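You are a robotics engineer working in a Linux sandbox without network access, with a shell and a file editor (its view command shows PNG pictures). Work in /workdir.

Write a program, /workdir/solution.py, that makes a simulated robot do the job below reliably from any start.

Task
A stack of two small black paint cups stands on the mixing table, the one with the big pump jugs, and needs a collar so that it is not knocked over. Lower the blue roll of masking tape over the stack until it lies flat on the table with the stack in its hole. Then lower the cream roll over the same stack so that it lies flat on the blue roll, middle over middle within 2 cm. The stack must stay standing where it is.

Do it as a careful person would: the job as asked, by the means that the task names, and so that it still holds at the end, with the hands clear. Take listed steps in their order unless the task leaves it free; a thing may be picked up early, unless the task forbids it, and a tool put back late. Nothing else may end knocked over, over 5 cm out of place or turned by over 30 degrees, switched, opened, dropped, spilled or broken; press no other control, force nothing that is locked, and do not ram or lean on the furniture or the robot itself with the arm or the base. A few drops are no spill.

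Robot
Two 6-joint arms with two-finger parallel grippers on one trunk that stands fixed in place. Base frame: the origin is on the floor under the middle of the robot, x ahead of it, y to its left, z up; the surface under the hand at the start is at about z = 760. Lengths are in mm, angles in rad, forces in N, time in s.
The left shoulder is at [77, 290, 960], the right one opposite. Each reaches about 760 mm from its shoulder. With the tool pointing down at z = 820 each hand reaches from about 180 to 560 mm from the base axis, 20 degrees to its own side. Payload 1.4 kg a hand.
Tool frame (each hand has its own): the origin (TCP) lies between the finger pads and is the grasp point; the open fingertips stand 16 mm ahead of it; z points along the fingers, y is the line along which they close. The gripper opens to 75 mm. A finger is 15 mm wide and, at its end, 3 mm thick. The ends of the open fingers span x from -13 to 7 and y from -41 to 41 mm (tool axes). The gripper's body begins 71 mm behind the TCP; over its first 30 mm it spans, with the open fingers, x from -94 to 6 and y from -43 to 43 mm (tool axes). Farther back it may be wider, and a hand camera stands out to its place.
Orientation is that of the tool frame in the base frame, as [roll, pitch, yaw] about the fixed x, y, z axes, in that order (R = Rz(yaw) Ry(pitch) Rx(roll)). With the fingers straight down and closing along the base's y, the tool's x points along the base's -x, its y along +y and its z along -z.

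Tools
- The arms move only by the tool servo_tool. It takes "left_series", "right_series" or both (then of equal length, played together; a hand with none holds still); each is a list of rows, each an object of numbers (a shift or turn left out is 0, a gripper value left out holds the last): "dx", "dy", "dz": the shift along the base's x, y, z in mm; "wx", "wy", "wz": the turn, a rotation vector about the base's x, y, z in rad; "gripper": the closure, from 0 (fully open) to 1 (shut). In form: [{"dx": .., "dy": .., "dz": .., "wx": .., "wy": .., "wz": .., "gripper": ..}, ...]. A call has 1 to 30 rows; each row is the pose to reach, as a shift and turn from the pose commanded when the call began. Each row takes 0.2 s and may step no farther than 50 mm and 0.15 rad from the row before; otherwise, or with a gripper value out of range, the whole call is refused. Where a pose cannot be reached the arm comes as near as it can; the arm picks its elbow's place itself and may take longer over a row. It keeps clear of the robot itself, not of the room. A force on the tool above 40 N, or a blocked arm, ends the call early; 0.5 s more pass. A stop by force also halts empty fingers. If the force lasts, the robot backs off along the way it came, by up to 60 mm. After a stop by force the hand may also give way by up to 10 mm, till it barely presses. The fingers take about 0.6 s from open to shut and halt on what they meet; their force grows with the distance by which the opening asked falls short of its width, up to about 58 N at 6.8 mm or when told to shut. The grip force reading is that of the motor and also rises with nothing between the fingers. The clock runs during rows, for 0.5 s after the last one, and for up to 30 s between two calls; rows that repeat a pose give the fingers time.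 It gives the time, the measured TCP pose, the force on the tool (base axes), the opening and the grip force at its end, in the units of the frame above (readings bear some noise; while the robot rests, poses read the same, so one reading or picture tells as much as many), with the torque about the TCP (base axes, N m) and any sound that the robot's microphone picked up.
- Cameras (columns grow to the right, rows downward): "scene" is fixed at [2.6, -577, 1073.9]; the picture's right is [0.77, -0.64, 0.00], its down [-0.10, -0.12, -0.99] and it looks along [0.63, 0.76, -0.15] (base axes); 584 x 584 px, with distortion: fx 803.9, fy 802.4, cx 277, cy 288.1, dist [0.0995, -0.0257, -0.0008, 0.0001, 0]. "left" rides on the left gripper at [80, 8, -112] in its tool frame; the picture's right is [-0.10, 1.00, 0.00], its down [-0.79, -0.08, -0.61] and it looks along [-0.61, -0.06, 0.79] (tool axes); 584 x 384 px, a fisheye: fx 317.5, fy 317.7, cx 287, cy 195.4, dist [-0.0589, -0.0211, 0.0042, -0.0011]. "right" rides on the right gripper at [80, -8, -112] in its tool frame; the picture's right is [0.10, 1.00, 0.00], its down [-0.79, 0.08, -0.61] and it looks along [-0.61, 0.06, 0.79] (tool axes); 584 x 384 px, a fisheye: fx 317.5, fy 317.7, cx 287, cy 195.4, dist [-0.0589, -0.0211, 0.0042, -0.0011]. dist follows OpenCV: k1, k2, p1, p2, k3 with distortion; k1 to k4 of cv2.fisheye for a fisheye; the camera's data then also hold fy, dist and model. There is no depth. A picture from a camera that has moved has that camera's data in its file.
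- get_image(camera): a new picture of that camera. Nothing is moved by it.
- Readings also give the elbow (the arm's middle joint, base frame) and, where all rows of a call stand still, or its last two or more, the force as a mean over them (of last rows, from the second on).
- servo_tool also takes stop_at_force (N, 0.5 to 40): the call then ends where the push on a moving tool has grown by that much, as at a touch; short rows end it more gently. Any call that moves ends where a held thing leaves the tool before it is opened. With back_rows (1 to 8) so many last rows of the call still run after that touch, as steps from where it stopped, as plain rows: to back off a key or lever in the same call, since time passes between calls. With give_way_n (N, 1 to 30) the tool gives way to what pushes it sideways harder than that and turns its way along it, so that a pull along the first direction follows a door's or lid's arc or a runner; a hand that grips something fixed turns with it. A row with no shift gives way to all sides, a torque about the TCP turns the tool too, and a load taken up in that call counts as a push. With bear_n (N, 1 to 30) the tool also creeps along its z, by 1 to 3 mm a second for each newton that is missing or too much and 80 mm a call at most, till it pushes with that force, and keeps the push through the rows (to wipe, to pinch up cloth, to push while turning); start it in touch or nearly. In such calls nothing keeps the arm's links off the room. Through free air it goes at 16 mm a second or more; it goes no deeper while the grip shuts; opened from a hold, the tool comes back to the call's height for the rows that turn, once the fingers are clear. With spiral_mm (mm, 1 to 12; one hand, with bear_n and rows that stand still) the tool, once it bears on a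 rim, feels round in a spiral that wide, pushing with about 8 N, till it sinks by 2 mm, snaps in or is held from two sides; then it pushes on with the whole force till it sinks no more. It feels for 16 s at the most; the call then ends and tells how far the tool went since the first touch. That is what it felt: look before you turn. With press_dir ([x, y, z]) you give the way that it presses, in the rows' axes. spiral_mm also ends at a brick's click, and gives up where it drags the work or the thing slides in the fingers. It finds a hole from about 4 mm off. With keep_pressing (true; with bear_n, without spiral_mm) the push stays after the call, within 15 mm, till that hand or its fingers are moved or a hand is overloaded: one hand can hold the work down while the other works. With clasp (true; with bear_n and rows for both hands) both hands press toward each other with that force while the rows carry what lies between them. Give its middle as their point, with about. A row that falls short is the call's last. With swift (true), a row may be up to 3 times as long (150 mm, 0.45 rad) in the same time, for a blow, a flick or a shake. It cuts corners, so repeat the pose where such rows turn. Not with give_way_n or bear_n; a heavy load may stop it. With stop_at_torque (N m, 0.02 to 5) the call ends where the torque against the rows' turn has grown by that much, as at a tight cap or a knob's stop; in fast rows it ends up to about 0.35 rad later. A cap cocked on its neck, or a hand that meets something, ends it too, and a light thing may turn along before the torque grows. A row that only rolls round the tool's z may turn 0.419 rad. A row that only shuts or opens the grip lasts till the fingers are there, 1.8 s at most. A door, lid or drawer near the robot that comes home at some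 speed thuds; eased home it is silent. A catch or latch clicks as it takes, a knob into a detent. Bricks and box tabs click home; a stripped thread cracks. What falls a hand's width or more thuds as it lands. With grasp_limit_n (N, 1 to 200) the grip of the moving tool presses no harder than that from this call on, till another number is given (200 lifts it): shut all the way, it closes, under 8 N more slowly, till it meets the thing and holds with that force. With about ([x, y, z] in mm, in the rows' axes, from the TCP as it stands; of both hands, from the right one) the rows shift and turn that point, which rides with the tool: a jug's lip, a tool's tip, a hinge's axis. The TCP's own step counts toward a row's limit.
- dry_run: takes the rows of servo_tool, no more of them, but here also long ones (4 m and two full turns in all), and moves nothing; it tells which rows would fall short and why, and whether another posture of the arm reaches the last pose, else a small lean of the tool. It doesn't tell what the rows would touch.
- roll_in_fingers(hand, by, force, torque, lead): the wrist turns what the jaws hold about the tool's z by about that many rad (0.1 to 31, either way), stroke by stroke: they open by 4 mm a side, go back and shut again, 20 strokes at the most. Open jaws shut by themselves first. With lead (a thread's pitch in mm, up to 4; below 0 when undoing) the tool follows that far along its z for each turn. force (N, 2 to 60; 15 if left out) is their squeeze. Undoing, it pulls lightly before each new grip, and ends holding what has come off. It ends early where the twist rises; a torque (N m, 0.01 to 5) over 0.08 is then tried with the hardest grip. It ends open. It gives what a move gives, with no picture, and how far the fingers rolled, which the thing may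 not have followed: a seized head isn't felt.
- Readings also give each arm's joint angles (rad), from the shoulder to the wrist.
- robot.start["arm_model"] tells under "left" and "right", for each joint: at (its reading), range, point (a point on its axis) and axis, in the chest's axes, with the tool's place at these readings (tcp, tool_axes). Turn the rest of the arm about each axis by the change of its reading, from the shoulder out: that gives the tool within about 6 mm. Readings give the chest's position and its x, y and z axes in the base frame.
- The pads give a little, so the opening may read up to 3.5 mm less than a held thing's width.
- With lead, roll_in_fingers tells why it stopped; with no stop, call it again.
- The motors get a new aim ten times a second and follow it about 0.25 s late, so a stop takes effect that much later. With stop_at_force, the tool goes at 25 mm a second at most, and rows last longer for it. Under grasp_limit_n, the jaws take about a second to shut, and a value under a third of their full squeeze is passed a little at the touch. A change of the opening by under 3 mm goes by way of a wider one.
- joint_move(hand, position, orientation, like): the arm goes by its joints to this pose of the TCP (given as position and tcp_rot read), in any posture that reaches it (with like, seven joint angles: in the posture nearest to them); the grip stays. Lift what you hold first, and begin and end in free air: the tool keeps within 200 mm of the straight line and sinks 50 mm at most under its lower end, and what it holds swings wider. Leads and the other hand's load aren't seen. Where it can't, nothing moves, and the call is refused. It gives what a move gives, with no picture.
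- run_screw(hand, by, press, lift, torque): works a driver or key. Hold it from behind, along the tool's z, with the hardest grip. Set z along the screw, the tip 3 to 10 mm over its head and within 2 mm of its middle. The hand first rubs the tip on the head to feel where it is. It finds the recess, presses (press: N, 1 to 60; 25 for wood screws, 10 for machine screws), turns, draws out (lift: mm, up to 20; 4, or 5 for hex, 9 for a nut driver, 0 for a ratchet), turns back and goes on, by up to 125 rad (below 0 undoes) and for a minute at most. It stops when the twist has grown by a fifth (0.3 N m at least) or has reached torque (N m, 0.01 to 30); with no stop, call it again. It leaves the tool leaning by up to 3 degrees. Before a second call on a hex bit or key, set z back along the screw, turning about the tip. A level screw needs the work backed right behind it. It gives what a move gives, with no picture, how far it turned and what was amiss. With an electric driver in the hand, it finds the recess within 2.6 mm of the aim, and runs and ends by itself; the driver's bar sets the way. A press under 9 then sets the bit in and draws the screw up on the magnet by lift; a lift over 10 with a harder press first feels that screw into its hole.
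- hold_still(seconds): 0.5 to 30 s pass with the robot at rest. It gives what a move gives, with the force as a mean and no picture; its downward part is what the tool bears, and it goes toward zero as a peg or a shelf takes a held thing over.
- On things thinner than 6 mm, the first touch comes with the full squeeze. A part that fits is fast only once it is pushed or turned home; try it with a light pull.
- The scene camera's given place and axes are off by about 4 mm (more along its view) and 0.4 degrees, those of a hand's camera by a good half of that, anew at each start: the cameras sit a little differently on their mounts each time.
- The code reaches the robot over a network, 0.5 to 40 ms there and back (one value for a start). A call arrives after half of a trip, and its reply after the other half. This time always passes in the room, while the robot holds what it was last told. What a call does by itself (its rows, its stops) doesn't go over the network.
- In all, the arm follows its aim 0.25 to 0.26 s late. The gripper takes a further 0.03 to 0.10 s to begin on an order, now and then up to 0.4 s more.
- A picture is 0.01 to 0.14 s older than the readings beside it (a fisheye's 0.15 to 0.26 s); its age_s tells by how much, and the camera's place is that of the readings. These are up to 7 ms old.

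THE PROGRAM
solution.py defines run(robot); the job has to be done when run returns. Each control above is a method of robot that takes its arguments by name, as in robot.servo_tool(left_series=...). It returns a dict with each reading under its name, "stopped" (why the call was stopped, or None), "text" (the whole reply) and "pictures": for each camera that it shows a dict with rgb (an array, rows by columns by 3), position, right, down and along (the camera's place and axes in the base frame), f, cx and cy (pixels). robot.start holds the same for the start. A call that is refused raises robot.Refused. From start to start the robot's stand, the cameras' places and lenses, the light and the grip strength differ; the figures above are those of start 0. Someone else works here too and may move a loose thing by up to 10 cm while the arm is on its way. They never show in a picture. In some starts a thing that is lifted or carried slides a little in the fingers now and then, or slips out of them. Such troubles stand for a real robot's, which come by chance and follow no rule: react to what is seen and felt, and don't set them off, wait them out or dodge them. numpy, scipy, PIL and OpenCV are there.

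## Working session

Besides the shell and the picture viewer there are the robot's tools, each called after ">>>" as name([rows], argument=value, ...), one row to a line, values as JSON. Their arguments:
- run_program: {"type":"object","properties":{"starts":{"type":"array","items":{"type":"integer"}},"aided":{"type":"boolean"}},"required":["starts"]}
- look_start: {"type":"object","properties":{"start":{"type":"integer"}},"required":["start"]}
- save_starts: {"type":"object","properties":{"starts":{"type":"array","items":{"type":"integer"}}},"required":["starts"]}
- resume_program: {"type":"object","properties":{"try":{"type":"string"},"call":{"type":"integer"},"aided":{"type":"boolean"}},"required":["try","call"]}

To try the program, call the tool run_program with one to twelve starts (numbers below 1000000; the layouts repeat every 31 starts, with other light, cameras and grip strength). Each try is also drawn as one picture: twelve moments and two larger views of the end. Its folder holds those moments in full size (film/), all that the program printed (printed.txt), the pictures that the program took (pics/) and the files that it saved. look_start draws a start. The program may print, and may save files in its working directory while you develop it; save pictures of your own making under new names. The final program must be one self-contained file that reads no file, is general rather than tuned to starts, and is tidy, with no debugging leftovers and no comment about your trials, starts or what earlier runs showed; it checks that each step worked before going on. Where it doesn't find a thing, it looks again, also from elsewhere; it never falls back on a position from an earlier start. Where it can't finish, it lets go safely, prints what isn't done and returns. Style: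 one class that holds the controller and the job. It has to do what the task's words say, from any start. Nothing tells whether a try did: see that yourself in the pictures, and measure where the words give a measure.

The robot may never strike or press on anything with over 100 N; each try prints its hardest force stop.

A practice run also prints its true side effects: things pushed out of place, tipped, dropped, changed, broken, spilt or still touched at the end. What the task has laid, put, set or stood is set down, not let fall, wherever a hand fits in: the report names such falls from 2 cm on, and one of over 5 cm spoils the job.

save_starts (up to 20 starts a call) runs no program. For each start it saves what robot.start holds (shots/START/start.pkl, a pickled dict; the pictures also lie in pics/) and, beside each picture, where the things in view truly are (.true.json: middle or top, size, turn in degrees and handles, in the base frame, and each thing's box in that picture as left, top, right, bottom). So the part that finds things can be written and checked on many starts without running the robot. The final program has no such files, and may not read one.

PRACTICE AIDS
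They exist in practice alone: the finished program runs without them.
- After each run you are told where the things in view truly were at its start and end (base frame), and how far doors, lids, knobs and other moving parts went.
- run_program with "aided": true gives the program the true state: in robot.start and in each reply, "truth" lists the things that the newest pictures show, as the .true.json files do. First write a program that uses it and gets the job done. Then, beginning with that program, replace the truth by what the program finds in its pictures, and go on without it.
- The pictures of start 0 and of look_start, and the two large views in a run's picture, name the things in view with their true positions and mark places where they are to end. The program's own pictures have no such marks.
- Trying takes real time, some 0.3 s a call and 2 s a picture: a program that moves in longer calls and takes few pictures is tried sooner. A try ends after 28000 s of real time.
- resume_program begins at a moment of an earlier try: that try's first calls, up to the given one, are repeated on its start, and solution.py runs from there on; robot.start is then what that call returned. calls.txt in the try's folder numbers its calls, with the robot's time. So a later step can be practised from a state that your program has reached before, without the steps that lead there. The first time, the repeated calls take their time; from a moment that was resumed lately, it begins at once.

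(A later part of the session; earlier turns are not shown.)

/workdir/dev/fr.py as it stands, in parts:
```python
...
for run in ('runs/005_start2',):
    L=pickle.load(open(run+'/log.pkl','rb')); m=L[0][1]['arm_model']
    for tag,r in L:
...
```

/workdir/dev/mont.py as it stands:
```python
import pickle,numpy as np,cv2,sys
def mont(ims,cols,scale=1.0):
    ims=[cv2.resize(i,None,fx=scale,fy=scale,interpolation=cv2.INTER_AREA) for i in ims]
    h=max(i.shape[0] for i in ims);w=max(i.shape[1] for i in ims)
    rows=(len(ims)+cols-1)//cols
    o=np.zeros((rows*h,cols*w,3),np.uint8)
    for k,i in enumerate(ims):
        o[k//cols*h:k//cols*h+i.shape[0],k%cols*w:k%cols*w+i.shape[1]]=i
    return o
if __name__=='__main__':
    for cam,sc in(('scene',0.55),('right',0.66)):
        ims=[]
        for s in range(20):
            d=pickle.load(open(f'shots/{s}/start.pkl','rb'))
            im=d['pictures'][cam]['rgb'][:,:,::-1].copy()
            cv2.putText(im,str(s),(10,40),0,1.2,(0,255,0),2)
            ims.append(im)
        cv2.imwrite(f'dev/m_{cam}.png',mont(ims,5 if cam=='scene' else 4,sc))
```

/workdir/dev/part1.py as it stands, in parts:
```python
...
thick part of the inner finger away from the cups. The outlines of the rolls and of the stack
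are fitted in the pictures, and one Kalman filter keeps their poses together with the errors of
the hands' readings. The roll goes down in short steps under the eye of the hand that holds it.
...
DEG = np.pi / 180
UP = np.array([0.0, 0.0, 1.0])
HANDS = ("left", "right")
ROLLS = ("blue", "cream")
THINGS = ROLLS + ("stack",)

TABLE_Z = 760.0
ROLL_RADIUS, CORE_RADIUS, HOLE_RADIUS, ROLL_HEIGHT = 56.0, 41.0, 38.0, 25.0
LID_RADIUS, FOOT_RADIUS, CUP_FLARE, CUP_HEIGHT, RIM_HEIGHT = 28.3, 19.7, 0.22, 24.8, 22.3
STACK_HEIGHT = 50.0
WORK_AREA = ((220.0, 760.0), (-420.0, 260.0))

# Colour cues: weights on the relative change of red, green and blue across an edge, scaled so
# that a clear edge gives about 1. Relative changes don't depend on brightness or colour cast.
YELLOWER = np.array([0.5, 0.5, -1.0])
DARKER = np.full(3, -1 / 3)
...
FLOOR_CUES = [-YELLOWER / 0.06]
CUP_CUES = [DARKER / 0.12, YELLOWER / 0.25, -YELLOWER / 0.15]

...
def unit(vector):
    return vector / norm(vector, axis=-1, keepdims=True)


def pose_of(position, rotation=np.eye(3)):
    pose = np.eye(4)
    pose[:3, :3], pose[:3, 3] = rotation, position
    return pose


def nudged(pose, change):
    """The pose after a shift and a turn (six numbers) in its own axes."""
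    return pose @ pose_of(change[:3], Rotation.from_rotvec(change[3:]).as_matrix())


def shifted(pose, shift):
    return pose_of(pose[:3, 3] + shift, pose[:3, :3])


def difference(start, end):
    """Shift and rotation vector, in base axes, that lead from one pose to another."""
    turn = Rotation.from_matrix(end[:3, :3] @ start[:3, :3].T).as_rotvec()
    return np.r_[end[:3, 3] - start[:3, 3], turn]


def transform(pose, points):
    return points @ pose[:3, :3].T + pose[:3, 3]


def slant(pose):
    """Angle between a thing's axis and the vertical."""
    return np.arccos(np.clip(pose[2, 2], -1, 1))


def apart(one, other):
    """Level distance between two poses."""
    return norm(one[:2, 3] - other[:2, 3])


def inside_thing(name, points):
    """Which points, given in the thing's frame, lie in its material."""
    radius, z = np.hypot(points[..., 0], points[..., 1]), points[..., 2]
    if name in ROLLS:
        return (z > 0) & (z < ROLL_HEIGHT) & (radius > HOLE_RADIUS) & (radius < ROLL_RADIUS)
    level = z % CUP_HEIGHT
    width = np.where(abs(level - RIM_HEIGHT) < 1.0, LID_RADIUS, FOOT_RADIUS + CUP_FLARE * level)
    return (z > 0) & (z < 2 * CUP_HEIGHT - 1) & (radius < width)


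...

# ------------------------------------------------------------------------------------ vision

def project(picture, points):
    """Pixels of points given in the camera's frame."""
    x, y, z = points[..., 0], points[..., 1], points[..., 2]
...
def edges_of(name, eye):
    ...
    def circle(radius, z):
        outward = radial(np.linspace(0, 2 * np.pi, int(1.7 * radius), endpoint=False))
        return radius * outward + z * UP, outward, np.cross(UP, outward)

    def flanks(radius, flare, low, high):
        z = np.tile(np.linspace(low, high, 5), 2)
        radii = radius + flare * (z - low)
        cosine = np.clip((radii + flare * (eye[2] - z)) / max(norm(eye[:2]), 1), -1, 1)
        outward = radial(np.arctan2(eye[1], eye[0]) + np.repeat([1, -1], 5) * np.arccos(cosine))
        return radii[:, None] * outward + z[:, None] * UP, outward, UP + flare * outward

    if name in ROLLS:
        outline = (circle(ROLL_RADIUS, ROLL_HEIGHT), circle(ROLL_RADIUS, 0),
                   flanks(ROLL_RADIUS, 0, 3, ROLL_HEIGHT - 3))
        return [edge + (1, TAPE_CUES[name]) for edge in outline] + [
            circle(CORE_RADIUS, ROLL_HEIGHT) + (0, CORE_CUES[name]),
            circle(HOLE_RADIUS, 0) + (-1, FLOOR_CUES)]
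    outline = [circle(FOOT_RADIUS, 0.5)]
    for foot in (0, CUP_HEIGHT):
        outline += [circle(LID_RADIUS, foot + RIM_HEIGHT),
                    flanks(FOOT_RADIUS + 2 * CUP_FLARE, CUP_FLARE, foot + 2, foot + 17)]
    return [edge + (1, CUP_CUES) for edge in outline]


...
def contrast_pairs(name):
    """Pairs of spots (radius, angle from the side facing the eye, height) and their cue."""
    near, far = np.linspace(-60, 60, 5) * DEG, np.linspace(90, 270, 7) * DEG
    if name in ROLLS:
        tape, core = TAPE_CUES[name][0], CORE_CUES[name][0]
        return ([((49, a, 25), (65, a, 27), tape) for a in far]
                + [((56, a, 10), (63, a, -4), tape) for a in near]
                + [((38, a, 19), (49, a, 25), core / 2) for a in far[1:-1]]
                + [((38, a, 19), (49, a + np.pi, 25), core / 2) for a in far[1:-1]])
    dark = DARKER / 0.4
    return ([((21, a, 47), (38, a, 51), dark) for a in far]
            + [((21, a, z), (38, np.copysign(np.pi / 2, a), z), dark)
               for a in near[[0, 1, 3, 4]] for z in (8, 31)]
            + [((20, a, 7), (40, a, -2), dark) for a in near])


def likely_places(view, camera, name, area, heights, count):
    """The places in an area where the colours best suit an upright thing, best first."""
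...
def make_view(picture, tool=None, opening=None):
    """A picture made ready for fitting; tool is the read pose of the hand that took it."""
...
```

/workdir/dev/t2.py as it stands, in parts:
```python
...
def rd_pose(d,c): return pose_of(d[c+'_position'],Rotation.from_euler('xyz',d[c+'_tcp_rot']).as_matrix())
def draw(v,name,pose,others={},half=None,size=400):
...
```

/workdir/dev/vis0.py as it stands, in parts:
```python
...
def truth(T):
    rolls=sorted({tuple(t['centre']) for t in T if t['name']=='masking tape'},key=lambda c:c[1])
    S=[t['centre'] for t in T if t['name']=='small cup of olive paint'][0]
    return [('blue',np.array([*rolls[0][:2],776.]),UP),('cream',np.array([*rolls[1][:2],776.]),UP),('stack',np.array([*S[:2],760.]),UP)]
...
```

View /workdir/dev/show.png

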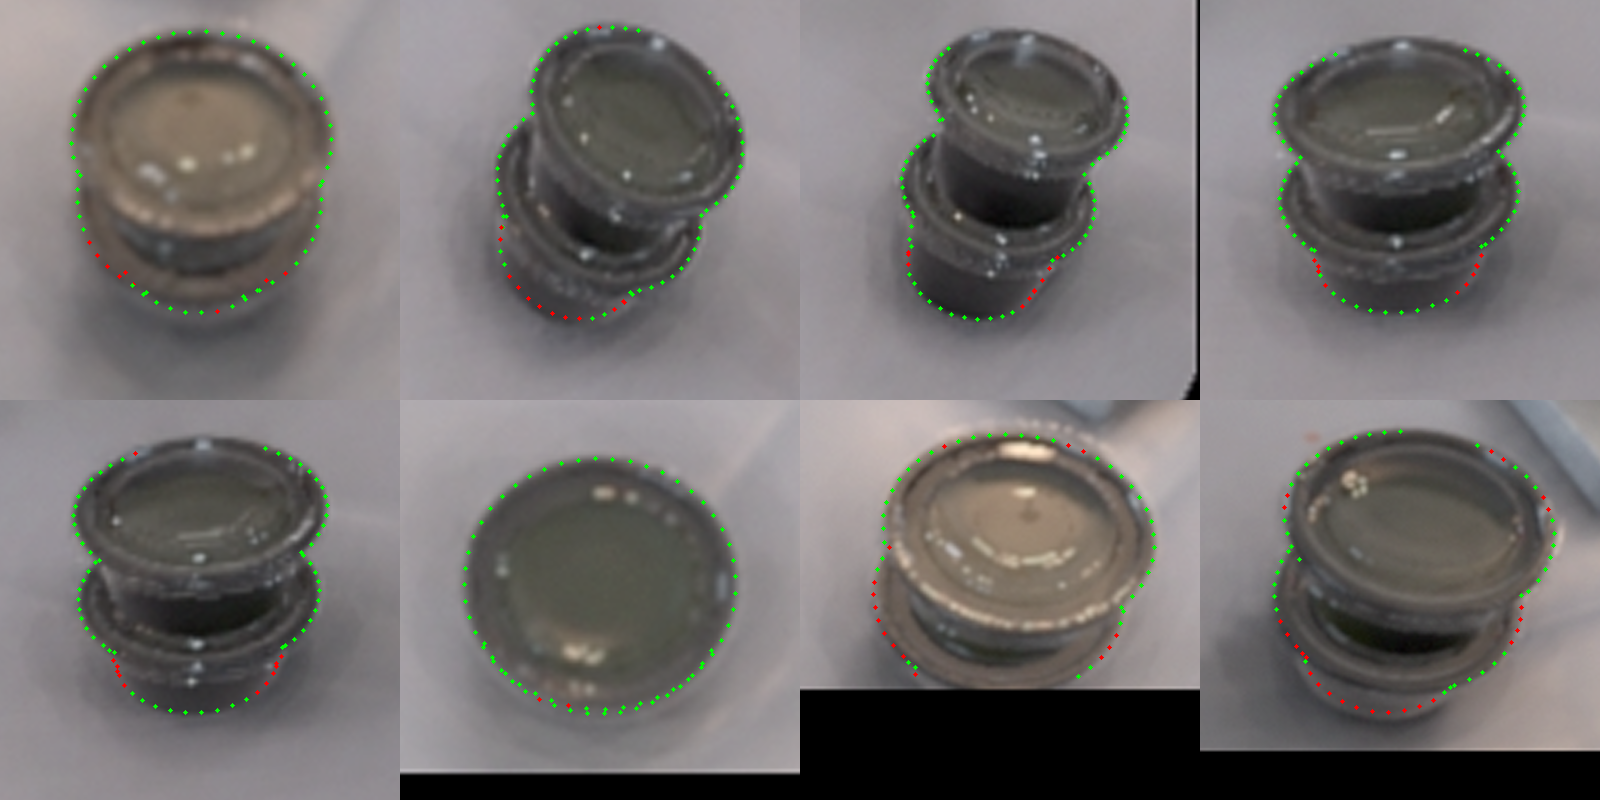

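```bash
cd /workdir; python3 - <<'E'
s=open('dev/part1.py').read()
s=s.replace('''THINGS = ROLLS + ("stack",)
''','''THINGS = ROLLS + ("stack", "pot")
''')
s=s.replace('''STACK_HEIGHT = 50.0
''','''STACK_HEIGHT = 50.0
POT_RADIUS, POT_HEIGHT = 43.0, 110.0
# Radius and height of the room that each thing takes; the pot's includes its brushes.
BULK = {"blue": (56, 25), "cream": (56, 25), "stack": (29, 50), "pot": (65, 225)}
''')
s=s.replace('''CUP_CUES = [''','''POT_CUES = [np.array([-1.0, 1.5, -0.5]) / 0.1]
CUP_CUES = [''')
s=s.replace('''    level = z % CUP_HEIGHT
''','''    if name == "pot":
        return (z > 0) & (z < POT_HEIGHT) & (radius < POT_RADIUS)
    level = z % CUP_HEIGHT
''')
s=s.replace("(z < 2 * CUP_HEIGHT - 1)","(z < CUP_HEIGHT + RIM_HEIGHT)")
s=s.replace('''    outline = [circle(FOOT_RADIUS, 0.5)]
''','''    if name == "pot":
        outline = [circle(POT_RADIUS, 1)] + [flanks(POT_RADIUS, 0, z, z + 28) for z in (5, 40, 75)]
        return [edge + (1, POT_CUES) for edge in outline + [circle(POT_RADIUS, POT_HEIGHT)]]
    outline = [circle(FOOT_RADIUS, 0.5)]
''')
s=s.replace('''    dark = DARKER / 0.4
''','''    if name == "pot":
        return ([((43, a, z), (56, np.copysign(np.pi / 2, a), z), POT_CUES[0] / 2)
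                 for a in near[[0, 4]] for z in (20, 45, 70, 95)]
                + [((43, a, 12), (52, a, -6), POT_CUES[0] / 2) for a in near])
    dark = DARKER / 0.4
''')
s=s.replace('''
# Colour cues''','''
GRIP_OPENING = 46.0
GRIP_DEPTH = 15.0
CARRY_GAP = 18.0
# How far a roll is set off the stack's axis to make room for the finger in its hole.
FINGER_ROOM = {"blue": 4.5, "cream": 3.0}
# Balls (x, y, z, radius) in the tool frame that stand for the fingers, gripper and camera.
HAND_BALLS = np.array(
    [(x, side * y, z, radius) for side in (1, -1) for x, y, z, radius in
     ((0, 25, 12, 8), (-8, 28, -8, 14), (0, 35, -50, 16), (-45, 35, -45, 16), (-88, 35, -60, 16))]
    + [(80, 0, -112, 28), (-44, 0, -130, 55), (-44, 0, -220, 65)], float)

# Colour cues''')
s=s.replace('''

# ------------------------------------------------------------------------------------ vision
''','''

def level_axes(heading, axis=UP):
    """Columns: ahead along the heading, to its left, and the given axis."""
    left = unit(np.cross(axis, [np.cos(heading), np.sin(heading), 0.0]))
    return np.column_stack([np.cross(left, axis), left, axis])


def tool_axes(heading, lean, axis=UP):
    """A tool that points down the axis, with its fingertips swung ahead by lean."""
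    swing = Rotation.from_rotvec([0, -lean, 0]).as_matrix()
    return level_axes(heading, axis) @ swing @ np.diag([-1.0, 1.0, -1.0])


def grip_pose(roll, heading, side, lean):
    """The tool pose that pinches a roll's wall on its left (side 1) or right (side -1)."""
    height = ROLL_HEIGHT - GRIP_DEPTH + 16 * np.cos(lean) + 7 * np.sin(lean)
    offset = level_axes(heading, roll[:3, 2]) @ [-4.4, side * 46.5, height]
    return pose_of(roll[:3, 3] + offset, tool_axes(heading, lean, roll[:3, 2]))


# ------------------------------------------------------------------------------------ vision
''')
open('dev/part1.py','w').write(s)
E
cat > dev/part2.py <<'E'


# --------------------------------------------------------------------------------------- job

class CollarJob:
    """Finds the things, keeps track of them, and lays the two rolls round the stack."""

    def __init__(self, robot):
        self.robot = robot
        self.reading = robot.start
        self.arms = robot.start["arm_model"]
        self.aim = {hand: self.read_pose(hand) for hand in HANDS}
        self.parked = dict.fromkeys(HANDS, False)
        self.holder = {}
        # The filter holds a correction for each camera's carrier and a pose for each thing;
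        # a held roll's pose is kept in the frame of its hand.
        names = HANDS + ("scene",) + THINGS
        self.slots = {name: slice(6 * index, 6 * index + 6) for index, name in enumerate(names)}
        self.covariance = np.zeros((6 * len(names), 6 * len(names)))
        self.poses = {}
        self.reset("scene", np.eye(4), [4, 4, 6], 0.4 * DEG)
        for hand in HANDS:
            self.reset(hand, np.eye(4), [6, 6, 6], 3 * DEG)

    # ------------------------------------------------------------------------------- tracking

    def reset(self, name, pose, shift, turn):
        slot = self.slots[name]
        self.poses[name] = pose
        self.covariance[slot, :] = self.covariance[:, slot] = 0
        self.loosen(name, shift, turn)

    def loosen(self, name, shift, turn):
        slot = self.slots[name]
        self.covariance[slot, slot] += np.diag(np.r_[np.ones(3) * shift, np.ones(3) * turn] ** 2)

    def read_pose(self, hand):
        rotation = Rotation.from_euler("xyz", self.reading[f"{hand}_tcp_rot"]).as_matrix()
        return pose_of(self.reading[f"{hand}_position"], rotation)

    def opening(self, hand):
        return self.reading[f"{hand}_grip_width"]

    def tool(self, hand):
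        """Where the hand truly is."""
        return self.read_pose(hand) @ self.poses[hand]

    def place(self, name, poses=None):
        """Where a thing truly is."""
        poses = poses or self.poses
        hand = self.holder.get(name)
        return self.read_pose(hand) @ poses[hand] @ poses[name] if hand else poses[name]

    def camera(self, view, poses=None):
        return view.anchor @ (poses or self.poses)[view.name] @ view.mount

    def known(self, but=()):
        return [name for name in THINGS if name in self.poses and name not in but]

    def changed_poses(self, change):
        return {name: nudged(pose, change[self.slots[name]]) if change[self.slots[name]].any()
                else pose for name, pose in self.poses.items()}

    def mismatch(self, view, name, seen, change):
        """How the expected pose of a thing differs from a seen one, and the slopes of that."""
        def gap(values):
            poses = self.changed_poses(values)
            relative = inv(self.camera(view, poses) @ seen) @ self.place(name, poses)
            return np.r_[relative[:3, 3], -relative[1, 2], relative[0, 2]]

        now, slopes = gap(change), np.zeros((5, len(change)))
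        for part in {view.name, name, self.holder.get(name, name)}:
            for index in range(len(change))[self.slots[part]]:
                slopes[:, index] = (gap(change + 1e-4 * np.eye(len(change))[index]) - now) / 1e-4
        return now, slopes

    def fuse(self, view, name, fit):
        """Take a fit into the filter, unless it lies too far from what was expected."""
        ray = fit.pose[:3, :3].T @ fit.pose[:3, 3]
        depth_share, tilt = (0.008, 0.5 * DEG) if name in ROLLS else (0.02, 2.5 * DEG)
        noise = fit.covariance + np.diag([(0.2 + 0.001 * norm(ray)) ** 2] * 3 + [tilt ** 2] * 2)
        noise[:3, :3] += np.outer(ray, ray) * depth_share ** 2
        change = np.zeros(len(self.covariance))
        for _ in range(3):
            gap, slopes = self.mismatch(view, name, fit.pose, change)
            surprise = slopes @ change - gap
            weight = inv(slopes @ self.covariance @ slopes.T + noise)
            gain = self.covariance @ slopes.T @ weight
            change = gain @ surprise
        if surprise @ weight @ surprise > 30:
            return False
        self.poses = self.changed_poses(change)
        self.covariance -= gain @ slopes @ self.covariance
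        self.covariance = (self.covariance + self.covariance.T) / 2
        return True

    def adopt(self, view, name, fit):
        """Start a thing's track afresh from a fit."""
        pose = self.camera(view) @ fit.pose
        if name in self.holder:
            self.reset(name, inv(self.tool(self.holder[name])) @ pose, 10, 10 * DEG)
        elif name in ROLLS and slant(pose) > 9 * DEG:
            self.reset(name, pose, [60, 60, 15], 10 * DEG)
        else:
            z, spread, tilt = (TABLE_Z + 12, 12, 1.0) if name in ROLLS else (TABLE_Z, 1, 0.2)
            self.reset(name, pose_of([*pose[:2, 3], z]), [60, 60, spread], tilt * DEG)
        if self.fuse(view, name, fit):
            return True
        del self.poses[name]
        return False

    # -------------------------------------------------------------------------------- looking

    def take_view(self, camera):
        picture = self.robot.get_image(camera=camera)["pictures"][camera]
        view = (make_view(picture) if camera == "scene"
                else make_view(picture, self.read_pose(camera), self.opening(camera)))
        view.name = camera
        return view

    def occluders(self, view, name):
        to_camera = inv(self.camera(view))
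        return {other: to_camera @ self.place(other) for other in self.known(but=[name])}

    def follow(self, view, name):
        """Fit a known thing where it is expected."""
        guess = inv(self.camera(view)) @ self.place(name)
        slopes = self.mismatch(view, name, guess, np.zeros(len(self.covariance)))[1]
        spread = np.sqrt(np.diag(slopes @ self.covariance @ slopes.T))
        doubt = 2 * spread + [1.5, 1.5, 1.5, 1 * DEG, 1 * DEG]
        doubt[:2] = doubt[:2].max()
        fit = fit_thing(view, name, guess, self.occluders(view, name), doubt)
        return fit if fit and fit.support > 0.55 else None

    def search(self, view, name):
        """Fit a thing wherever in the work area the picture suggests it."""
        camera, others = self.camera(view), self.occluders(view, name)
        heights = TABLE_Z + np.array([-12, 10, 32] if name in ROLLS else [-15, 0, 15])
        doubt = np.array([10, 10, 8, 4 * DEG, 4 * DEG])
        fits = [fit_thing(view, name, inv(camera) @ pose_of(place), others, doubt)
                for place in likely_places(view, camera, name, WORK_AREA, heights, 5)]
        fits = [fit for fit in fits if fit and fit.support > 0.62 and fit.share > 0.4]
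        return max(fits, key=lambda fit: fit.support, default=None)

    def look(self, camera, wanted=()):
        """Take a picture and return the things seen in it; wanted ones are also searched for."""
        view, seen = self.take_view(camera), set()
        for name in self.known():
            self.loosen(name, *((0.5, 0.5 * DEG) if name in self.holder else (0.1, 0.02 * DEG)))
        for name in sorted(self.known(), key=lambda name: name not in self.holder):
            fit = self.follow(view, name)
            if fit and (self.fuse(view, name, fit)
                        or name in self.holder and self.adopt(view, name, fit)):
                seen.add(name)
        for name in wanted:
            fit = name not in seen and name not in self.holder and self.search(view, name)
            if fit and (name in self.poses and self.fuse(view, name, fit)
                        or self.adopt(view, name, fit)):
                seen.add(name)
        return seen

    def survey(self, wanted):
        """Look for things with all cameras, then from other places, till all are seen."""
        missing = set(wanted)
        for camera in ("scene",) + HANDS:
            missing -= self.look(camera, [name for name in THINGS if name in missing])
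        return not missing - {"pot"}

    # --------------------------------------------------------------------------------- moving

    def servo(self, moves, opening=None, pace=22.0):
        """Shift and turn the aims of the hands smoothly; False where that was cut short."""
        count = max(max(norm(move[:3]) / pace, norm(move[3:]) / 0.06) for move in moves.values())
        count = int(np.clip(np.ceil(count), 2, 28))
        shares = np.r_[(1 - np.cos(np.pi * np.arange(1, count + 1) / count)) / 2, 1]
        extra = {} if opening is None else {"gripper": 1 - opening / 75}
        keys = ("dx", "dy", "dz", "wx", "wy", "wz")
        series = {f"{hand}_series": [dict(zip(keys, map(float, share * move)), **extra)
                                     for share in shares] for hand, move in moves.items()}
        before = {hand: self.read_pose(hand) for hand in HANDS}
        self.reading = self.robot.servo_tool(**series)
        done = not self.reading["stopped"] and "out of reach" not in self.reading["text"]
        for hand, move in moves.items():
            turn = Rotation.from_rotvec(move[3:]).as_matrix()
            aim = pose_of(self.aim[hand][:3, 3] + move[:3], turn @ self.aim[hand][:3, :3])
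            self.aim[hand] = aim if done else self.read_pose(hand)
            self.parked[hand] = False
            went = difference(before[hand], self.read_pose(hand))
            way, swing = norm(went[:3]), norm(went[3:])
            self.loosen(hand, min(0.4 + 0.02 * way + 3 * swing, 5),
                        min(0.12 + 0.004 * way + 1.5 * swing, 1.5) * DEG)
        return done

    def travel(self, hand, target, opening=None, pace=22.0):
        """Aim the hand at a true pose; friction leaves it a few mm off."""
        move = difference(self.aim[hand], target @ inv(self.poses[hand]))
        return self.servo({hand: move}, opening, pace)

    def settle(self, hand, target):
        """Bring the hand to a true pose near by, pushing on till the readings agree."""
        for turn in range(4):
            gap = difference(self.tool(hand), target)
            if turn and norm(gap[:2]) < 1.0 and norm(gap[3:]) < 0.8 * DEG:
                break
            gap[3:] *= 0.7
            if turn:
                gap[2] = max(gap[2], 0)
            if not self.servo({hand: gap}, pace=5.0):
                return False
        return True

    def set_opening(self, hand, opening):
        rows = [{"gripper": 1 - opening / 75}] * 4
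        self.reading = self.robot.servo_tool(**{f"{hand}_series": rows})

    def rise(self, hand, height, pace=12.0):
        """Go straight up till the TCP is at that height."""
        tool = self.tool(hand)
        return tool[2, 3] > height or self.travel(hand, shifted(tool, (height - tool[2, 3]) * UP),
                                                  pace=pace)

    def park(self, hands):
        """Take empty hands to their own sides, from where they overlook the table."""
        moves = {}
        for hand in hands:
            if not self.parked[hand]:
                self.rise(hand, TABLE_Z + 130)
                side = 1 if hand == "left" else -1
                target = pose_of([280, side * 300, TABLE_Z + 180],
                                 tool_axes(-side * 35 * DEG, 30 * DEG))
                moves[hand] = difference(self.aim[hand], target)
        if moves:
            self.servo(moves, GRIP_OPENING)
            self.parked.update(dict.fromkeys(moves, True))

    # ------------------------------------------------------------------------------- planning

    def bearing(self, hand, pose):
        """The direction from the arm's first joint to a pose."""
        x, y = pose[:2, 3] - self.arms[hand]["point"][0][:2]
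        return np.arctan2(y, x)

    def reach_left(self, hand, tool):
        """How much farther the arm could stretch with the hand at a true pose."""
        base, shoulder, _, elbow, wrist = np.array(self.arms[hand]["point"][:5])
        tool = shifted(tool @ inv(self.poses[hand]), -np.array(self.reading["chest position"]))
        centre = transform(tool, np.array([-44.0, 0.0, -166.5]))
        outward = unit(centre[:2] - base[:2])
        span = np.array([norm(centre[:2] - base[:2]) - norm(shoulder[:2] - base[:2]),
                         centre[2] - shoulder[2]])
        span -= 74 * unit(np.array([tool[:2, 2] @ outward, tool[2, 2]]))
        return norm(elbow - shoulder) + norm(wrist - elbow) - norm(span)

    def clearance(self, tool, but):
        """The least gap between a hand at a true pose and the table or the things on it."""
        centres, radii = transform(tool, HAND_BALLS[:, :3]), HAND_BALLS[:, 3]
        gaps = [centres[HAND_BALLS[:, 2] < 0, 2] - radii[HAND_BALLS[:, 2] < 0] - TABLE_Z]
        for name in self.known(but):
            place, (radius, height) = self.place(name)[:3, 3], BULK[name]
            beside = norm(centres[:, :2] - place[:2], axis=1) - radius
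            gaps.append(np.maximum(beside, centres[:, 2] - place[2] - height) - radii)
        return np.concatenate(gaps).min()

    def rate(self, hand, roll_pose, swing, side, lean, but, lift):
        """A way to hold a roll at a pose, with its cost in reach, room and comfort."""
        heading = self.bearing(hand, roll_pose) + swing
        tool = grip_pose(roll_pose, heading, side, lean)
        reach = min(self.reach_left(hand, shifted(tool, height * UP)) for height in (0, lift))
        room = self.clearance(tool, but)
        cost = (max(40 - reach, 0) ** 2 / 200 + max(22 - room, 0) ** 2 / 30
                + (swing / (25 * DEG)) ** 2 + ((lean - 30 * DEG) / (6 * DEG)) ** 2)
        return SimpleNamespace(hand=hand, heading=heading, side=side, lean=lean,
                               cost=cost if reach > 4 and room > 2 else np.inf)

    def plan_placing(self, roll, grip):
        options = [self.rate(grip.hand, self.seat(roll), swing * DEG, grip.side, grip.lean,
                             ROLLS + ("stack",), 75) for swing in range(-40, 41, 10)]
        return min(options, key=lambda option: option.cost)

    def plan_grip(self, roll):
        """The best hand, side, heading and lean for taking a roll to the stack."""
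        options = []
        for hand, side, lean in itertools.product(HANDS, (1, -1), np.arange(24, 46, 3) * DEG):
            grip = min((self.rate(hand, self.place(roll), swing * DEG, side, lean, [roll], 55)
                        for swing in range(-60, 61, 10)), key=lambda option: option.cost)
            if np.isfinite(grip.cost):
                grip.cost += self.plan_placing(roll, grip).cost / 2
                options.append(grip)
        return min((grip for grip in options if np.isfinite(grip.cost)),
                   key=lambda grip: grip.cost, default=None)

    def seat(self, roll):
        """The pose in which a roll lies at its height, centred on the stack."""
        return pose_of(self.place("stack")[:3, 3] + ROLLS.index(roll) * ROLL_HEIGHT * UP)

    def carrying_pose(self, roll, grip, position):
        """The true tool pose that holds the roll level at a position."""
        held = self.poses[roll]
        axes = tool_axes(grip.heading, grip.lean)
        axes = Rotation.align_vectors([UP], [axes @ held[:3, 2]])[0].as_matrix() @ axes
        return pose_of(position - axes @ held[:3, 3], axes)

    # ------------------------------------------------------------------------------- handling

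    def holding(self, hand):
        return 10 < self.opening(hand) < 28

    def pick(self, roll):
        """Take a roll by its wall; returns the grip, or None."""
        grip = self.plan_grip(roll)
        if not grip:
            print(f"No hand can reach the {roll} roll where it lies.")
            return None
        hand, planned = grip.hand, self.place(roll)
        self.park([other for other in HANDS if other != hand])

        def goal():
            return grip_pose(self.place(roll), grip.heading, grip.side, grip.lean)

        def still_there():
            return roll in self.look(hand, [roll]) and apart(self.place(roll), planned) < 25

        for offset in ([-70, 0, 100], [0, 0, 45]):
            target = shifted(goal(), level_axes(grip.heading) @ offset)
            if not self.travel(hand, target, GRIP_OPENING) or not still_there():
                return None
        for _ in range(10):
            gap = difference(self.tool(hand), goal())
            lined_up = norm(gap[:2]) < 4
            if lined_up and abs(gap[2]) < 1.5:
                break
            left = max(-gap[2] - (22 if lined_up else 5), 0)
            if not self.settle(hand, shifted(goal(), left * UP)) or not still_there():
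                return None
        else:
            return None
        self.set_opening(hand, 0)
        if not self.holding(hand):
            return None
        self.reset(roll, inv(self.tool(hand)) @ self.place(roll), 3, 3 * DEG)
        self.holder[roll] = hand
        return grip

    def let_go(self, roll):
        """Ease the fingers off a roll and draw them straight up out of it."""
        hand = self.holder[roll]
        pose = self.place(roll)
        del self.holder[roll]
        self.reset(roll, pose, 4, 3 * DEG)
        self.set_opening(hand, self.opening(hand) + 5)
        self.look(hand)
        for _ in range(3):
            self.settle(hand, shifted(self.tool(hand), 14 * UP))
        self.rise(hand, TABLE_Z + 120)

    def lay_over_stack(self, roll, grip):
        """Carry the held roll to the stack and lower it to its seat."""
        hand = grip.hand
        carry_z = TABLE_Z + STACK_HEIGHT + CARRY_GAP
        self.rise(hand, self.tool(hand)[2, 3] + carry_z - self.place(roll)[2, 3])
        if not self.holding(hand) or roll not in self.look(hand):
            return False
        grip = self.plan_placing(roll, grip)
        outward = grip.side * level_axes(grip.heading)[:, 1]

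        def goal(aside=0.0, height=0.0):
            position = self.seat(roll)[:3, 3] + (FINGER_ROOM[roll] + aside) * outward
            return self.carrying_pose(roll, grip, position + height * UP)

        hover = carry_z - self.seat(roll)[2, 3]
        for aside in (85, 45, 0):
            if not self.travel(hand, goal(aside, hover), pace=15.0) or not self.holding(hand):
                return False
            self.look(hand, ["stack"] if aside else [])
        for _ in range(20):
            gap = difference(self.tool(hand), goal())
            if -gap[2] < 1.0:
                return True
            step = 12 if norm(gap[:2]) < 2.5 else 0
            if not self.settle(hand, goal(height=max(-gap[2] - step, -1))):
                return False
            self.look(hand)
        return False

    def run(self):
        self.park(HANDS)
        if not self.survey(THINGS):
            print("Not done: things not found.")
            return
        for roll in ROLLS:
            for _ in range(3):
                grip = self.pick(roll)
                if grip:
                    break
                for hand in HANDS:
                    self.rise(hand, TABLE_Z + 130)
                print("pick failed")
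            else:
                return
            if not self.lay_over_stack(roll, grip):
                print("lay failed")
                return
            self.let_go(roll)
            self.travel(grip.hand, shifted(self.tool(grip.hand), level_axes(grip.heading) @ [-40, 0, 20]))
            self.look(grip.hand, [roll])
        self.park(HANDS)


def run(robot):
    CollarJob(robot).run()
E
cat > dev/tail.py <<'E'


# ===== development logging (not part of the final program) =====
import pickle as _pk, traceback as _tb
_LOG=[]; _FITS=[]; _OUT=[]
_print=print
def print(*a):
    _OUT.append('!! '+' '.join(map(str,a))); _print(*a)
def _f(v,n=1): return '['+' '.join(f'{x:.{n}f}' for x in v)+']'
class _Proxy:
    def __init__(s,r): s._r=r; s.start=r.start; s.Refused=r.Refused; s.n=0; s.last=None; _LOG.append(dict(kind='start',reply={k:v for k,v in r.start.items() if k!='pictures'}))
    def __getattr__(s,name):
        fn=getattr(s._r,name)
        def call(**kw):
            rep=fn(**kw); s.n+=1; s.last=rep
            _LOG.append(dict(kind=name,n=s.n,kw=kw,reply=rep))
            if name!='get_image':
                for h in HANDS:
                    if h+'_series' in kw:
                        row=kw[h+'_series'][-1]
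                        _OUT.append(f"{s.n:3d} t{rep['t']} {h[0]} d{_f([row.get(k,0) for k in('dx','dy','dz')])} -> {rep[h+'_position']} w{rep[h+'_grip_width']} F{_f(rep[h+'_wrist_force'],0)} {rep['stopped'] or ''}"+''.join(' | '+l for l in rep['text'].split('\n') if 'reach' in l or 'sound' in l or 'heard' in l))
            return rep
        return call
_fit0=fit_thing
def fit_thing(view,name,guess,others,doubt):
    f=_fit0(view,name,guess,others,doubt)
    _FITS.append(dict(name=name,guess=guess,others=others,doubt=doubt,fit=None if f is None else dict(vars(f))))
    return f
class _Dbg(CollarJob):
    def take_view(s,c):
        s._v=super().take_view(c); s._e=_LOG[-1]; s._e.update(camera=c,anchor=s._v.anchor,opening=s._v.opening); return s._v
    def look(s,camera,*a,**k):
        _FITS.clear(); seen=super().look(camera,*a,**k)
        e=s._e; e.update(fits=list(_FITS),seen=seen,places={n:s.place(n) for n in s.known()},cam=s.camera(s._v),tools={h:s.tool(h) for h in HANDS},holder=dict(s.holder),poses=dict(s.poses))
        txt=[]
        for n in s.known():
            fs=[f['fit'] for f in _FITS if f['name']==n and f['fit']]
            b=max(fs,key=lambda f:f['support']) if fs else None
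            if n=='pot' and n not in seen: continue
            txt.append(f"{n[0].upper() if n in seen else n[0]}{'*' if n in s.holder else ''}{_f(s.place(n)[:3,3]) if n!='pot' else ''}"+(f"{slant(s.place(n))/DEG:.1f}d" if n in ROLLS else '')+(f"({b['support']:.2f}/{b['share']:.2f})" if b else ''))
        _OUT.append(f"{e['n']:3d} LOOK {camera} "+' '.join(txt))
        return seen
    def plan_grip(s,*a,**k):
        g=super().plan_grip(*a,**k)
        if g: _OUT.append(f"PLAN {a[0]} {g.hand} side {g.side} head {g.heading/DEG:.0f} lean {g.lean/DEG:.0f} cost {g.cost:.1f}")
        return g
def run(robot):
    try: _Dbg(_Proxy(robot)).run()
    except Exception: print(_tb.format_exc())
    finally:
        _pk.dump(_LOG,open('log.pkl','wb')); open('trace.txt','w').write('\n'.join(_OUT)+'\n')
E
cat > dev/build.sh <<'E'
#!/bin/bash
cd /workdir; cat dev/part1.py dev/part2.py > dev/job.py
if [ "$1" = final ]; then cp dev/job.py solution.py; else cat dev/job.py dev/tail.py > solution.py; fi
python3 -c "import ast;ast.parse(open('solution.py').read())"
E
chmod +x dev/build.sh; dev/build.sh
cat > dev/t3.py <<'E'
from job import *
import pickle,json,time
from vis0 import truth
for s in (0,1,2):
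    d=pickle.load(open(f'shots/{s}/start.pkl','rb'))
    R=SimpleNamespace(start=d,get_image=lambda camera:d)
    j=CollarJob(R); t=time.time(); print(j.survey(THINGS),time.time()-t,{n:j.place(n)[:3,3].round() for n in j.known()})
    T=sum([json.load(open(f'shots/{s}/pics/000_{c}.true.json'))['things'] for c in('scene','right','left')],[])
    for k,c,n in truth(T): j.poses[k]=pose_of(c)
    for r in ROLLS:
        t=time.time(); g=j.plan_grip(r); p=j.plan_placing(r,g); print(r,g.hand,g.side,round(g.heading/DEG),round(g.lean/DEG),round(g.cost,1),round(p.heading/DEG),round(time.time()-t,2))
        j.poses[r]=j.seat(r)
E
python3 dev/t3.py
```

```text
True 5.630553960800171 {'blue': array([595., -16., 777.]), 'cream': array([619.,  97., 779.]), 'stack': array([ 446., -104.,  760.])}
blue left -1 -50 36 2.9 -46 0.55
cream left -1 -29 33 0.8 -46 0.58
True 5.865497589111328 {'blue': array([543., -63., 769.]), 'cream': array([572.,  58., 769.]), 'stack': array([ 401., -146.,  760.])}
blue right -1 27 30 0.0 24 0.69
cream left -1 -35 30 0.3 -64 0.59
True 6.8302903175354 {'blue': array([540.,  -9., 773.]), 'cream': array([570., 112., 773.]), 'stack': array([387., -99., 760.])}
blue right -1 31 30 0.0 31 0.73
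cream left 1 -20 30 0.0 -50 0.66
```

```bash
cd /workdir; cat > dev/t4.py <<'E'
from t2 import *
ims=[]
L=pickle.load(open('runs/004_start2/log.pkl','rb'))
vs=[make_view(pickle.load(open(f'shots/{s}/start.pkl','rb'))['pictures']['scene']) for s in (0,1,2,11)]
for k,(tag,r) in enumerate(L):
    if 't' in r: rd=r
    if k in (12,20,32,44):
        c,p=list(r['pictures'].items())[0]; vs.append(make_view(p,rd_pose(rd,c),rd[c+'_grip_width']))
for v in vs:
    C=v.anchor@v.mount
    ps=likely_places(v,C,'pot',WORK_AREA,(745,760,775),5)
    fs=[fit_thing(v,'pot',inv(C)@pose_of(q),{},np.array([10,10,8,3*DEG,3*DEG])) for q in ps]; fs=[f for f in fs if f]
    print([p.round().tolist() for p in ps[:2]],[(round(f.support,2),round(f.share,2)) for f in fs])
    if fs:
        f=max(fs,key=lambda f:f.support); ims.append(draw(v,'pot',f.pose,half=int(120*v.picture['f']/norm(f.pose[:3,3])),size=300))
cv2.imwrite('dev/show.png',mont(ims,4,1))
E
python3 dev/t4.py
```

```text
[[650.0, -145.0, 745.0], [640.0, -155.0, 760.0]] [(np.float64(0.55), np.float64(1.0)), (np.float64(0.62), np.float64(1.0)), (np.float64(0.15), np.float64(1.0)), (np.float64(0.2), np.float64(1.0)), (np.float64(0.49), np.float64(1.0))]
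[[555.0, -235.0, 745.0], [565.0, -220.0, 760.0]] [(np.float64(0.55), np.float64(0.8)), (np.float64(0.56), np.float64(0.79)), (np.float64(0.41), np.float64(0.67)), (np.float64(0.14), np.float64(1.0)), (np.float64(0.46), np.float64(0.62))]
[[325.0, -55.0, 745.0], [310.0, -50.0, 745.0]] [(np.float64(0.29), np.float64(1.0)), (np.float64(0.32), np.float64(1.0)), (np.float64(0.25), np.float64(1.0)), (np.float64(0.26), np.float64(1.0)), (np.float64(0.31), np.float64(1.0))]
[[590.0, -225.0, 760.0], [605.0, -260.0, 745.0]] [(np.float64(0.33), np.float64(1.0)), (np.float64(0.32), np.float64(1.0)), (np.float64(0.47), np.float64(1.0)), (np.float64(0.44), np.float64(1.0)), (np.float64(0.21), np.float64(1.0))]
[[575.0, -200.0, 760.0], [585.0, -230.0, 745.0]] [(np.float64(0.41), np.float64(0.81)), (np.float64(0.17), np.float64(1.0)), (np.float64(0.19), np.float64(1.0)), (np.float64(0.39), np.float64(0.8)), (np.float64(0.26), np.float64(0.75))]
[[575.0, -185.0, 745.0], [585.0, -195.0, 745.0]] [(np.float64(0.41), np.float64(0.71)), (np.float64(0.42), np.float64(0.71)), (np.float64(0.36), np.float64(0.72)), (np.float64(0.2), np.float64(0.96)), (np.float64(0.2), np.float64(0.66))]
[[710.0, -195.0, 775.0], [725.0, -200.0, 760.0]] [(np.float64(0.37), np.float64(1.0)), (np.float64(0.41), np.float64(1.0)), (np.float64(0.35), np.float64(1.0)), (np.float64(0.37), np.float64(1.0)), (np.float64(0.21), np.float64(1.0))]
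[[600.0, -165.0, 745.0], [585.0, -165.0, 760.0]] [(np.float64(0.26), np.float64(1.0)), (np.float64(0.44), np.float64(1.0)), (np.float64(0.39), np.float64(1.0)), (np.float64(0.23), np.float64(1.0)), (np.float64(0.17), np.float64(1.0))]
```

View /workdir/dev/show.png

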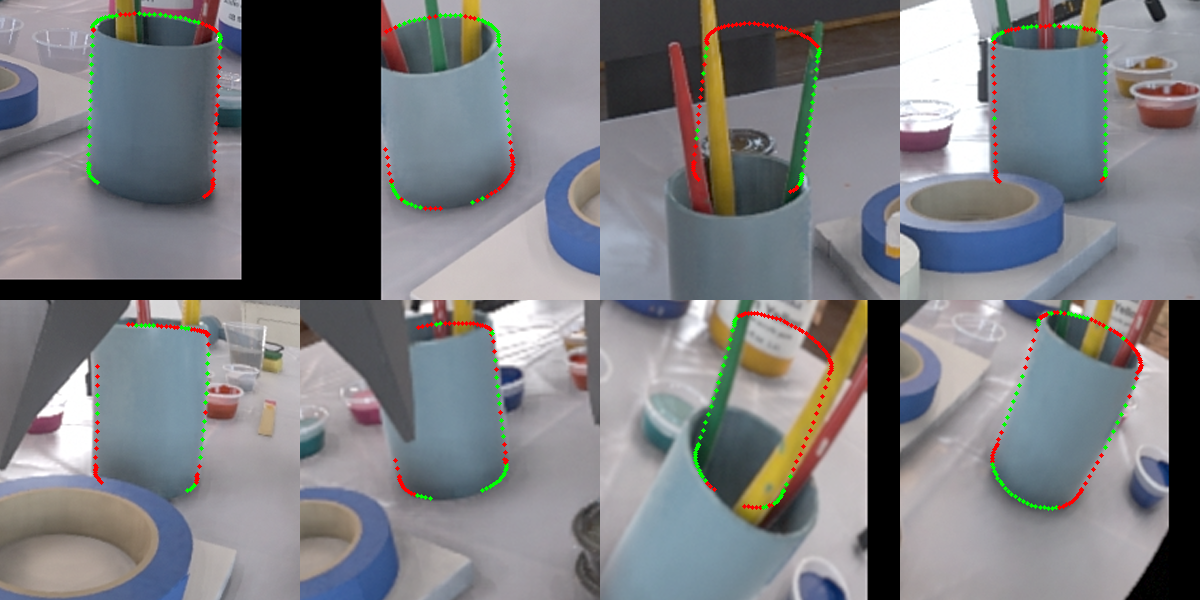

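```bash
cd /workdir; python3 - <<'E'
s=open('dev/part1.py').read()
s=s.replace("np.array([-1.0, 1.5, -0.5]) / 0.1","np.array([-1.0, 0.6, 0.4]) / 0.07")
s=s.replace("POT_RADIUS, POT_HEIGHT = 43.0, 110.0","POT_RADIUS, POT_FLARE, POT_HEIGHT = 40.0, 0.028, 110.0")
s=s.replace("(radius < POT_RADIUS)","(radius < POT_RADIUS + POT_FLARE * z)")
s=s.replace('''        outline = [circle(POT_RADIUS, 1)] + [flanks(POT_RADIUS, 0, z, z + 28) for z in (5, 40, 75)]
        return [edge + (1, POT_CUES) for edge in outline + [circle(POT_RADIUS, POT_HEIGHT)]]
''','''        outline = [circle(POT_RADIUS + POT_FLARE * z, z) for z in (0, POT_HEIGHT)]
        outline += [flanks(POT_RADIUS + POT_FLARE * z, POT_FLARE, z, z + 16)
                    for z in range(6, 90, 20)]
        return [edge + (1, POT_CUES) for edge in outline]
''')
s=s.replace('''((43, a, z), (56, np.copysign(np.pi / 2, a), z), POT_CUES[0] / 2)
                 for a in near[[0, 4]] for z in (20, 45, 70, 95)]
                + [((43, a, 12), (52, a, -6), POT_CUES[0] / 2) for a in near])''','''((41, a, z), (52, np.copysign(np.pi / 2, a), z), POT_CUES[0] / 2)
                 for a in near[[0, 4]] for z in (20, 45, 70, 95)]
                + [((40, a, 10), (48, a, -5), POT_CUES[0] / 2) for a in near]
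                + [((34, a, 108), (50, a, 116), POT_CUES[0] / 2) for a in far[1:-1]])''')
open('dev/part1.py','w').write(s)
E
python3 dev/t4.py | sed 's/np.float64//g'
```

```text
[[660.0, -135.0, 745.0], [650.0, -145.0, 745.0]] [((0.62), (1.0)), ((0.62), (1.0)), ((0.58), (1.0)), ((0.61), (1.0)), ((0.38), (1.0))]
[[555.0, -235.0, 745.0], [570.0, -210.0, 760.0]] [((0.55), (0.79)), ((0.59), (0.78)), ((0.57), (0.79)), ((0.58), (0.77)), ((0.16), (1.0))]
[[550.0, -155.0, 760.0], [535.0, -150.0, 745.0]] [((0.56), (1.0)), ((0.57), (1.0)), ((0.58), (1.0)), ((0.53), (1.0)), ((0.11), (1.0))]
[[590.0, -210.0, 745.0], [565.0, -170.0, 760.0]] [((0.59), (1.0)), ((0.56), (1.0)), ((0.45), (1.0)), ((0.31), (1.0)), ((0.58), (1.0))]
[[570.0, -180.0, 760.0], [590.0, -230.0, 760.0]] [((0.5), (0.83)), ((0.25), (0.81)), ((0.43), (0.83)), ((0.49), (0.84)), ((0.37), (0.92))]
[[565.0, -170.0, 745.0], [555.0, 0.0, 745.0]] [((0.73), (0.71)), ((0.21), (1.0)), ((0.75), (0.71)), ((0.62), (0.69)), ((0.34), (1.0))]
[[570.0, -170.0, 760.0], [595.0, -170.0, 745.0]] [((0.66), (1.0)), ((0.45), (1.0)), ((0.37), (1.0)), ((0.63), (1.0)), ((0.48), (1.0))]
[[580.0, -165.0, 760.0], [595.0, -165.0, 760.0]] [((0.63), (1.0)), ((0.65), (1.0)), ((0.58), (1.0)), ((0.34), (1.0)), ((0.32), (1.0))]
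```

View /workdir/dev/show.png

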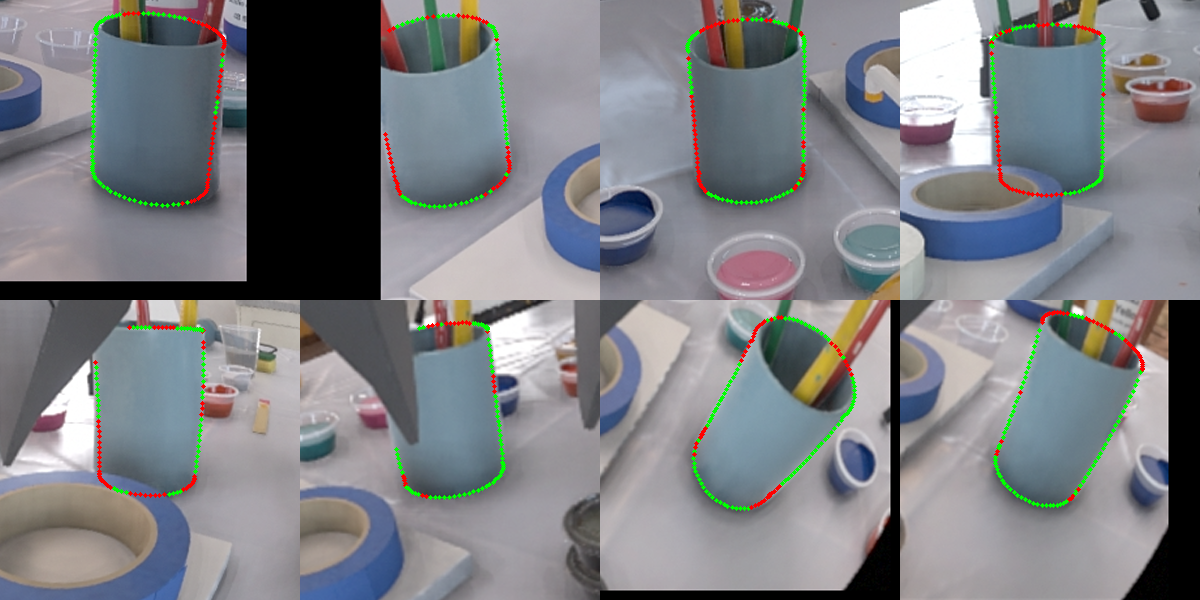

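```bash
cd /workdir; python3 - <<'E'
s=open('dev/part1.py').read()
s=s.replace("POT_RADIUS, POT_FLARE, POT_HEIGHT = 40.0, 0.028, 110.0","POT_RADIUS, POT_HEIGHT = 42.7, 110.0")
s=s.replace("(radius < POT_RADIUS + POT_FLARE * z)","(radius < POT_RADIUS)")
s=s.replace('''        outline = [circle(POT_RADIUS + POT_FLARE * z, z) for z in (0, POT_HEIGHT)]
        outline += [flanks(POT_RADIUS + POT_FLARE * z, POT_FLARE, z, z + 16)
                    for z in range(6, 90, 20)]
''','''        outline = [circle(POT_RADIUS, z) for z in (0, POT_HEIGHT)]
        outline += [flanks(POT_RADIUS, 0, z, z + 16) for z in range(6, 90, 20)]
''')
s=s.replace('''
GRIP_OPENING''','''
# What a fit may be off by: across the view (mm), along it (share of the distance), in tilt.
FIT_ERRORS = {"blue": (0.2, 0.008, 0.5 * DEG), "cream": (0.2, 0.008, 0.5 * DEG),
              "stack": (0.3, 0.02, 2.5 * DEG), "pot": (4.0, 0.05, 4 * DEG)}
# The share of a thing's visible outline that has to match for it to count as found.
LEAST_SUPPORT = {"blue": 0.62, "cream": 0.62, "stack": 0.62, "pot": 0.5}

GRIP_OPENING''',1)
open('dev/part1.py','w').write(s)
s=open('dev/part2.py').read()
s=s.replace('''        depth_share, tilt = (0.008, 0.5 * DEG) if name in ROLLS else (0.02, 2.5 * DEG)
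        noise = fit.covariance + np.diag([(0.2 + 0.001 * norm(ray)) ** 2] * 3 + [tilt ** 2] * 2)
''','''        across, depth_share, tilt = FIT_ERRORS[name]
        noise = fit.covariance + np.diag([(across + 0.001 * norm(ray)) ** 2] * 3 + [tilt ** 2] * 2)
''')
s=s.replace("fit.support > 0.55 else","fit.support > LEAST_SUPPORT[name] - 0.07 else")
s=s.replace("fit.support > 0.62 and","fit.support > LEAST_SUPPORT[name] and")
open('dev/part2.py','w').write(s)
E
python3 dev/t4.py | sed 's/np.float64//g'; dev/build.sh; python3 dev/t3.py
```

```text
[[660.0, -135.0, 745.0], [650.0, -145.0, 745.0]] [((0.61), (1.0)), ((0.65), (1.0)), ((0.7), (1.0)), ((0.67), (1.0)), ((0.38), (1.0))]
[[555.0, -235.0, 745.0], [570.0, -210.0, 760.0]] [((0.79), (0.78)), ((0.75), (0.77)), ((0.81), (0.78)), ((0.72), (0.76)), ((0.18), (1.0))]
[[550.0, -155.0, 760.0], [535.0, -150.0, 745.0]] [((0.55), (1.0)), ((0.55), (1.0)), ((0.53), (1.0)), ((0.5), (1.0)), ((0.14), (1.0))]
[[590.0, -210.0, 745.0], [565.0, -170.0, 760.0]] [((0.61), (1.0)), ((0.61), (1.0)), ((0.53), (1.0)), ((0.51), (1.0)), ((0.61), (1.0))]
[[570.0, -180.0, 760.0], [590.0, -230.0, 760.0]] [((0.4), (0.83)), ((0.25), (0.83)), ((0.46), (0.83)), ((0.36), (0.84)), ((0.26), (0.81))]
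[[565.0, -170.0, 745.0], [555.0, 0.0, 745.0]] [((0.72), (0.73)), ((0.21), (1.0)), ((0.67), (0.71)), ((0.73), (0.73)), ((0.36), (1.0))]
[[570.0, -170.0, 760.0], [595.0, -170.0, 745.0]] [((0.62), (1.0)), ((0.32), (1.0)), ((0.32), (1.0)), ((0.62), (1.0)), ((0.41), (1.0))]
[[580.0, -165.0, 760.0], [595.0, -165.0, 760.0]] [((0.65), (1.0)), ((0.64), (1.0)), ((0.6), (1.0)), ((0.3), (1.0)), ((0.31), (1.0))]
True 3.96858811378479 {'blue': array([594., -14., 778.]), 'cream': array([619.,  99., 780.]), 'stack': array([ 447., -101.,  760.]), 'pot': array([ 631., -161.,  760.])}
blue left -1 -50 36 2.9 -46 0.41
cream left -1 -29 33 0.8 -46 0.33
True 3.880077838897705 {'blue': array([542., -60., 775.]), 'cream': array([570.,  60., 774.]), 'stack': array([ 391., -151.,  759.]), 'pot': array([ 568., -216.,  760.])}
blue right 1 37 30 0.2 24 0.45
cream left -1 -35 30 0.3 -64 0.4
True 4.0652477741241455 {'blue': array([540.,  -9., 773.]), 'cream': array([570., 112., 773.]), 'stack': array([387., -99., 760.]), 'pot': array([ 565., -165.,  760.])}
blue right 1 31 30 0.1 31 0.42
cream left 1 -20 30 0.0 -50 0.53
```

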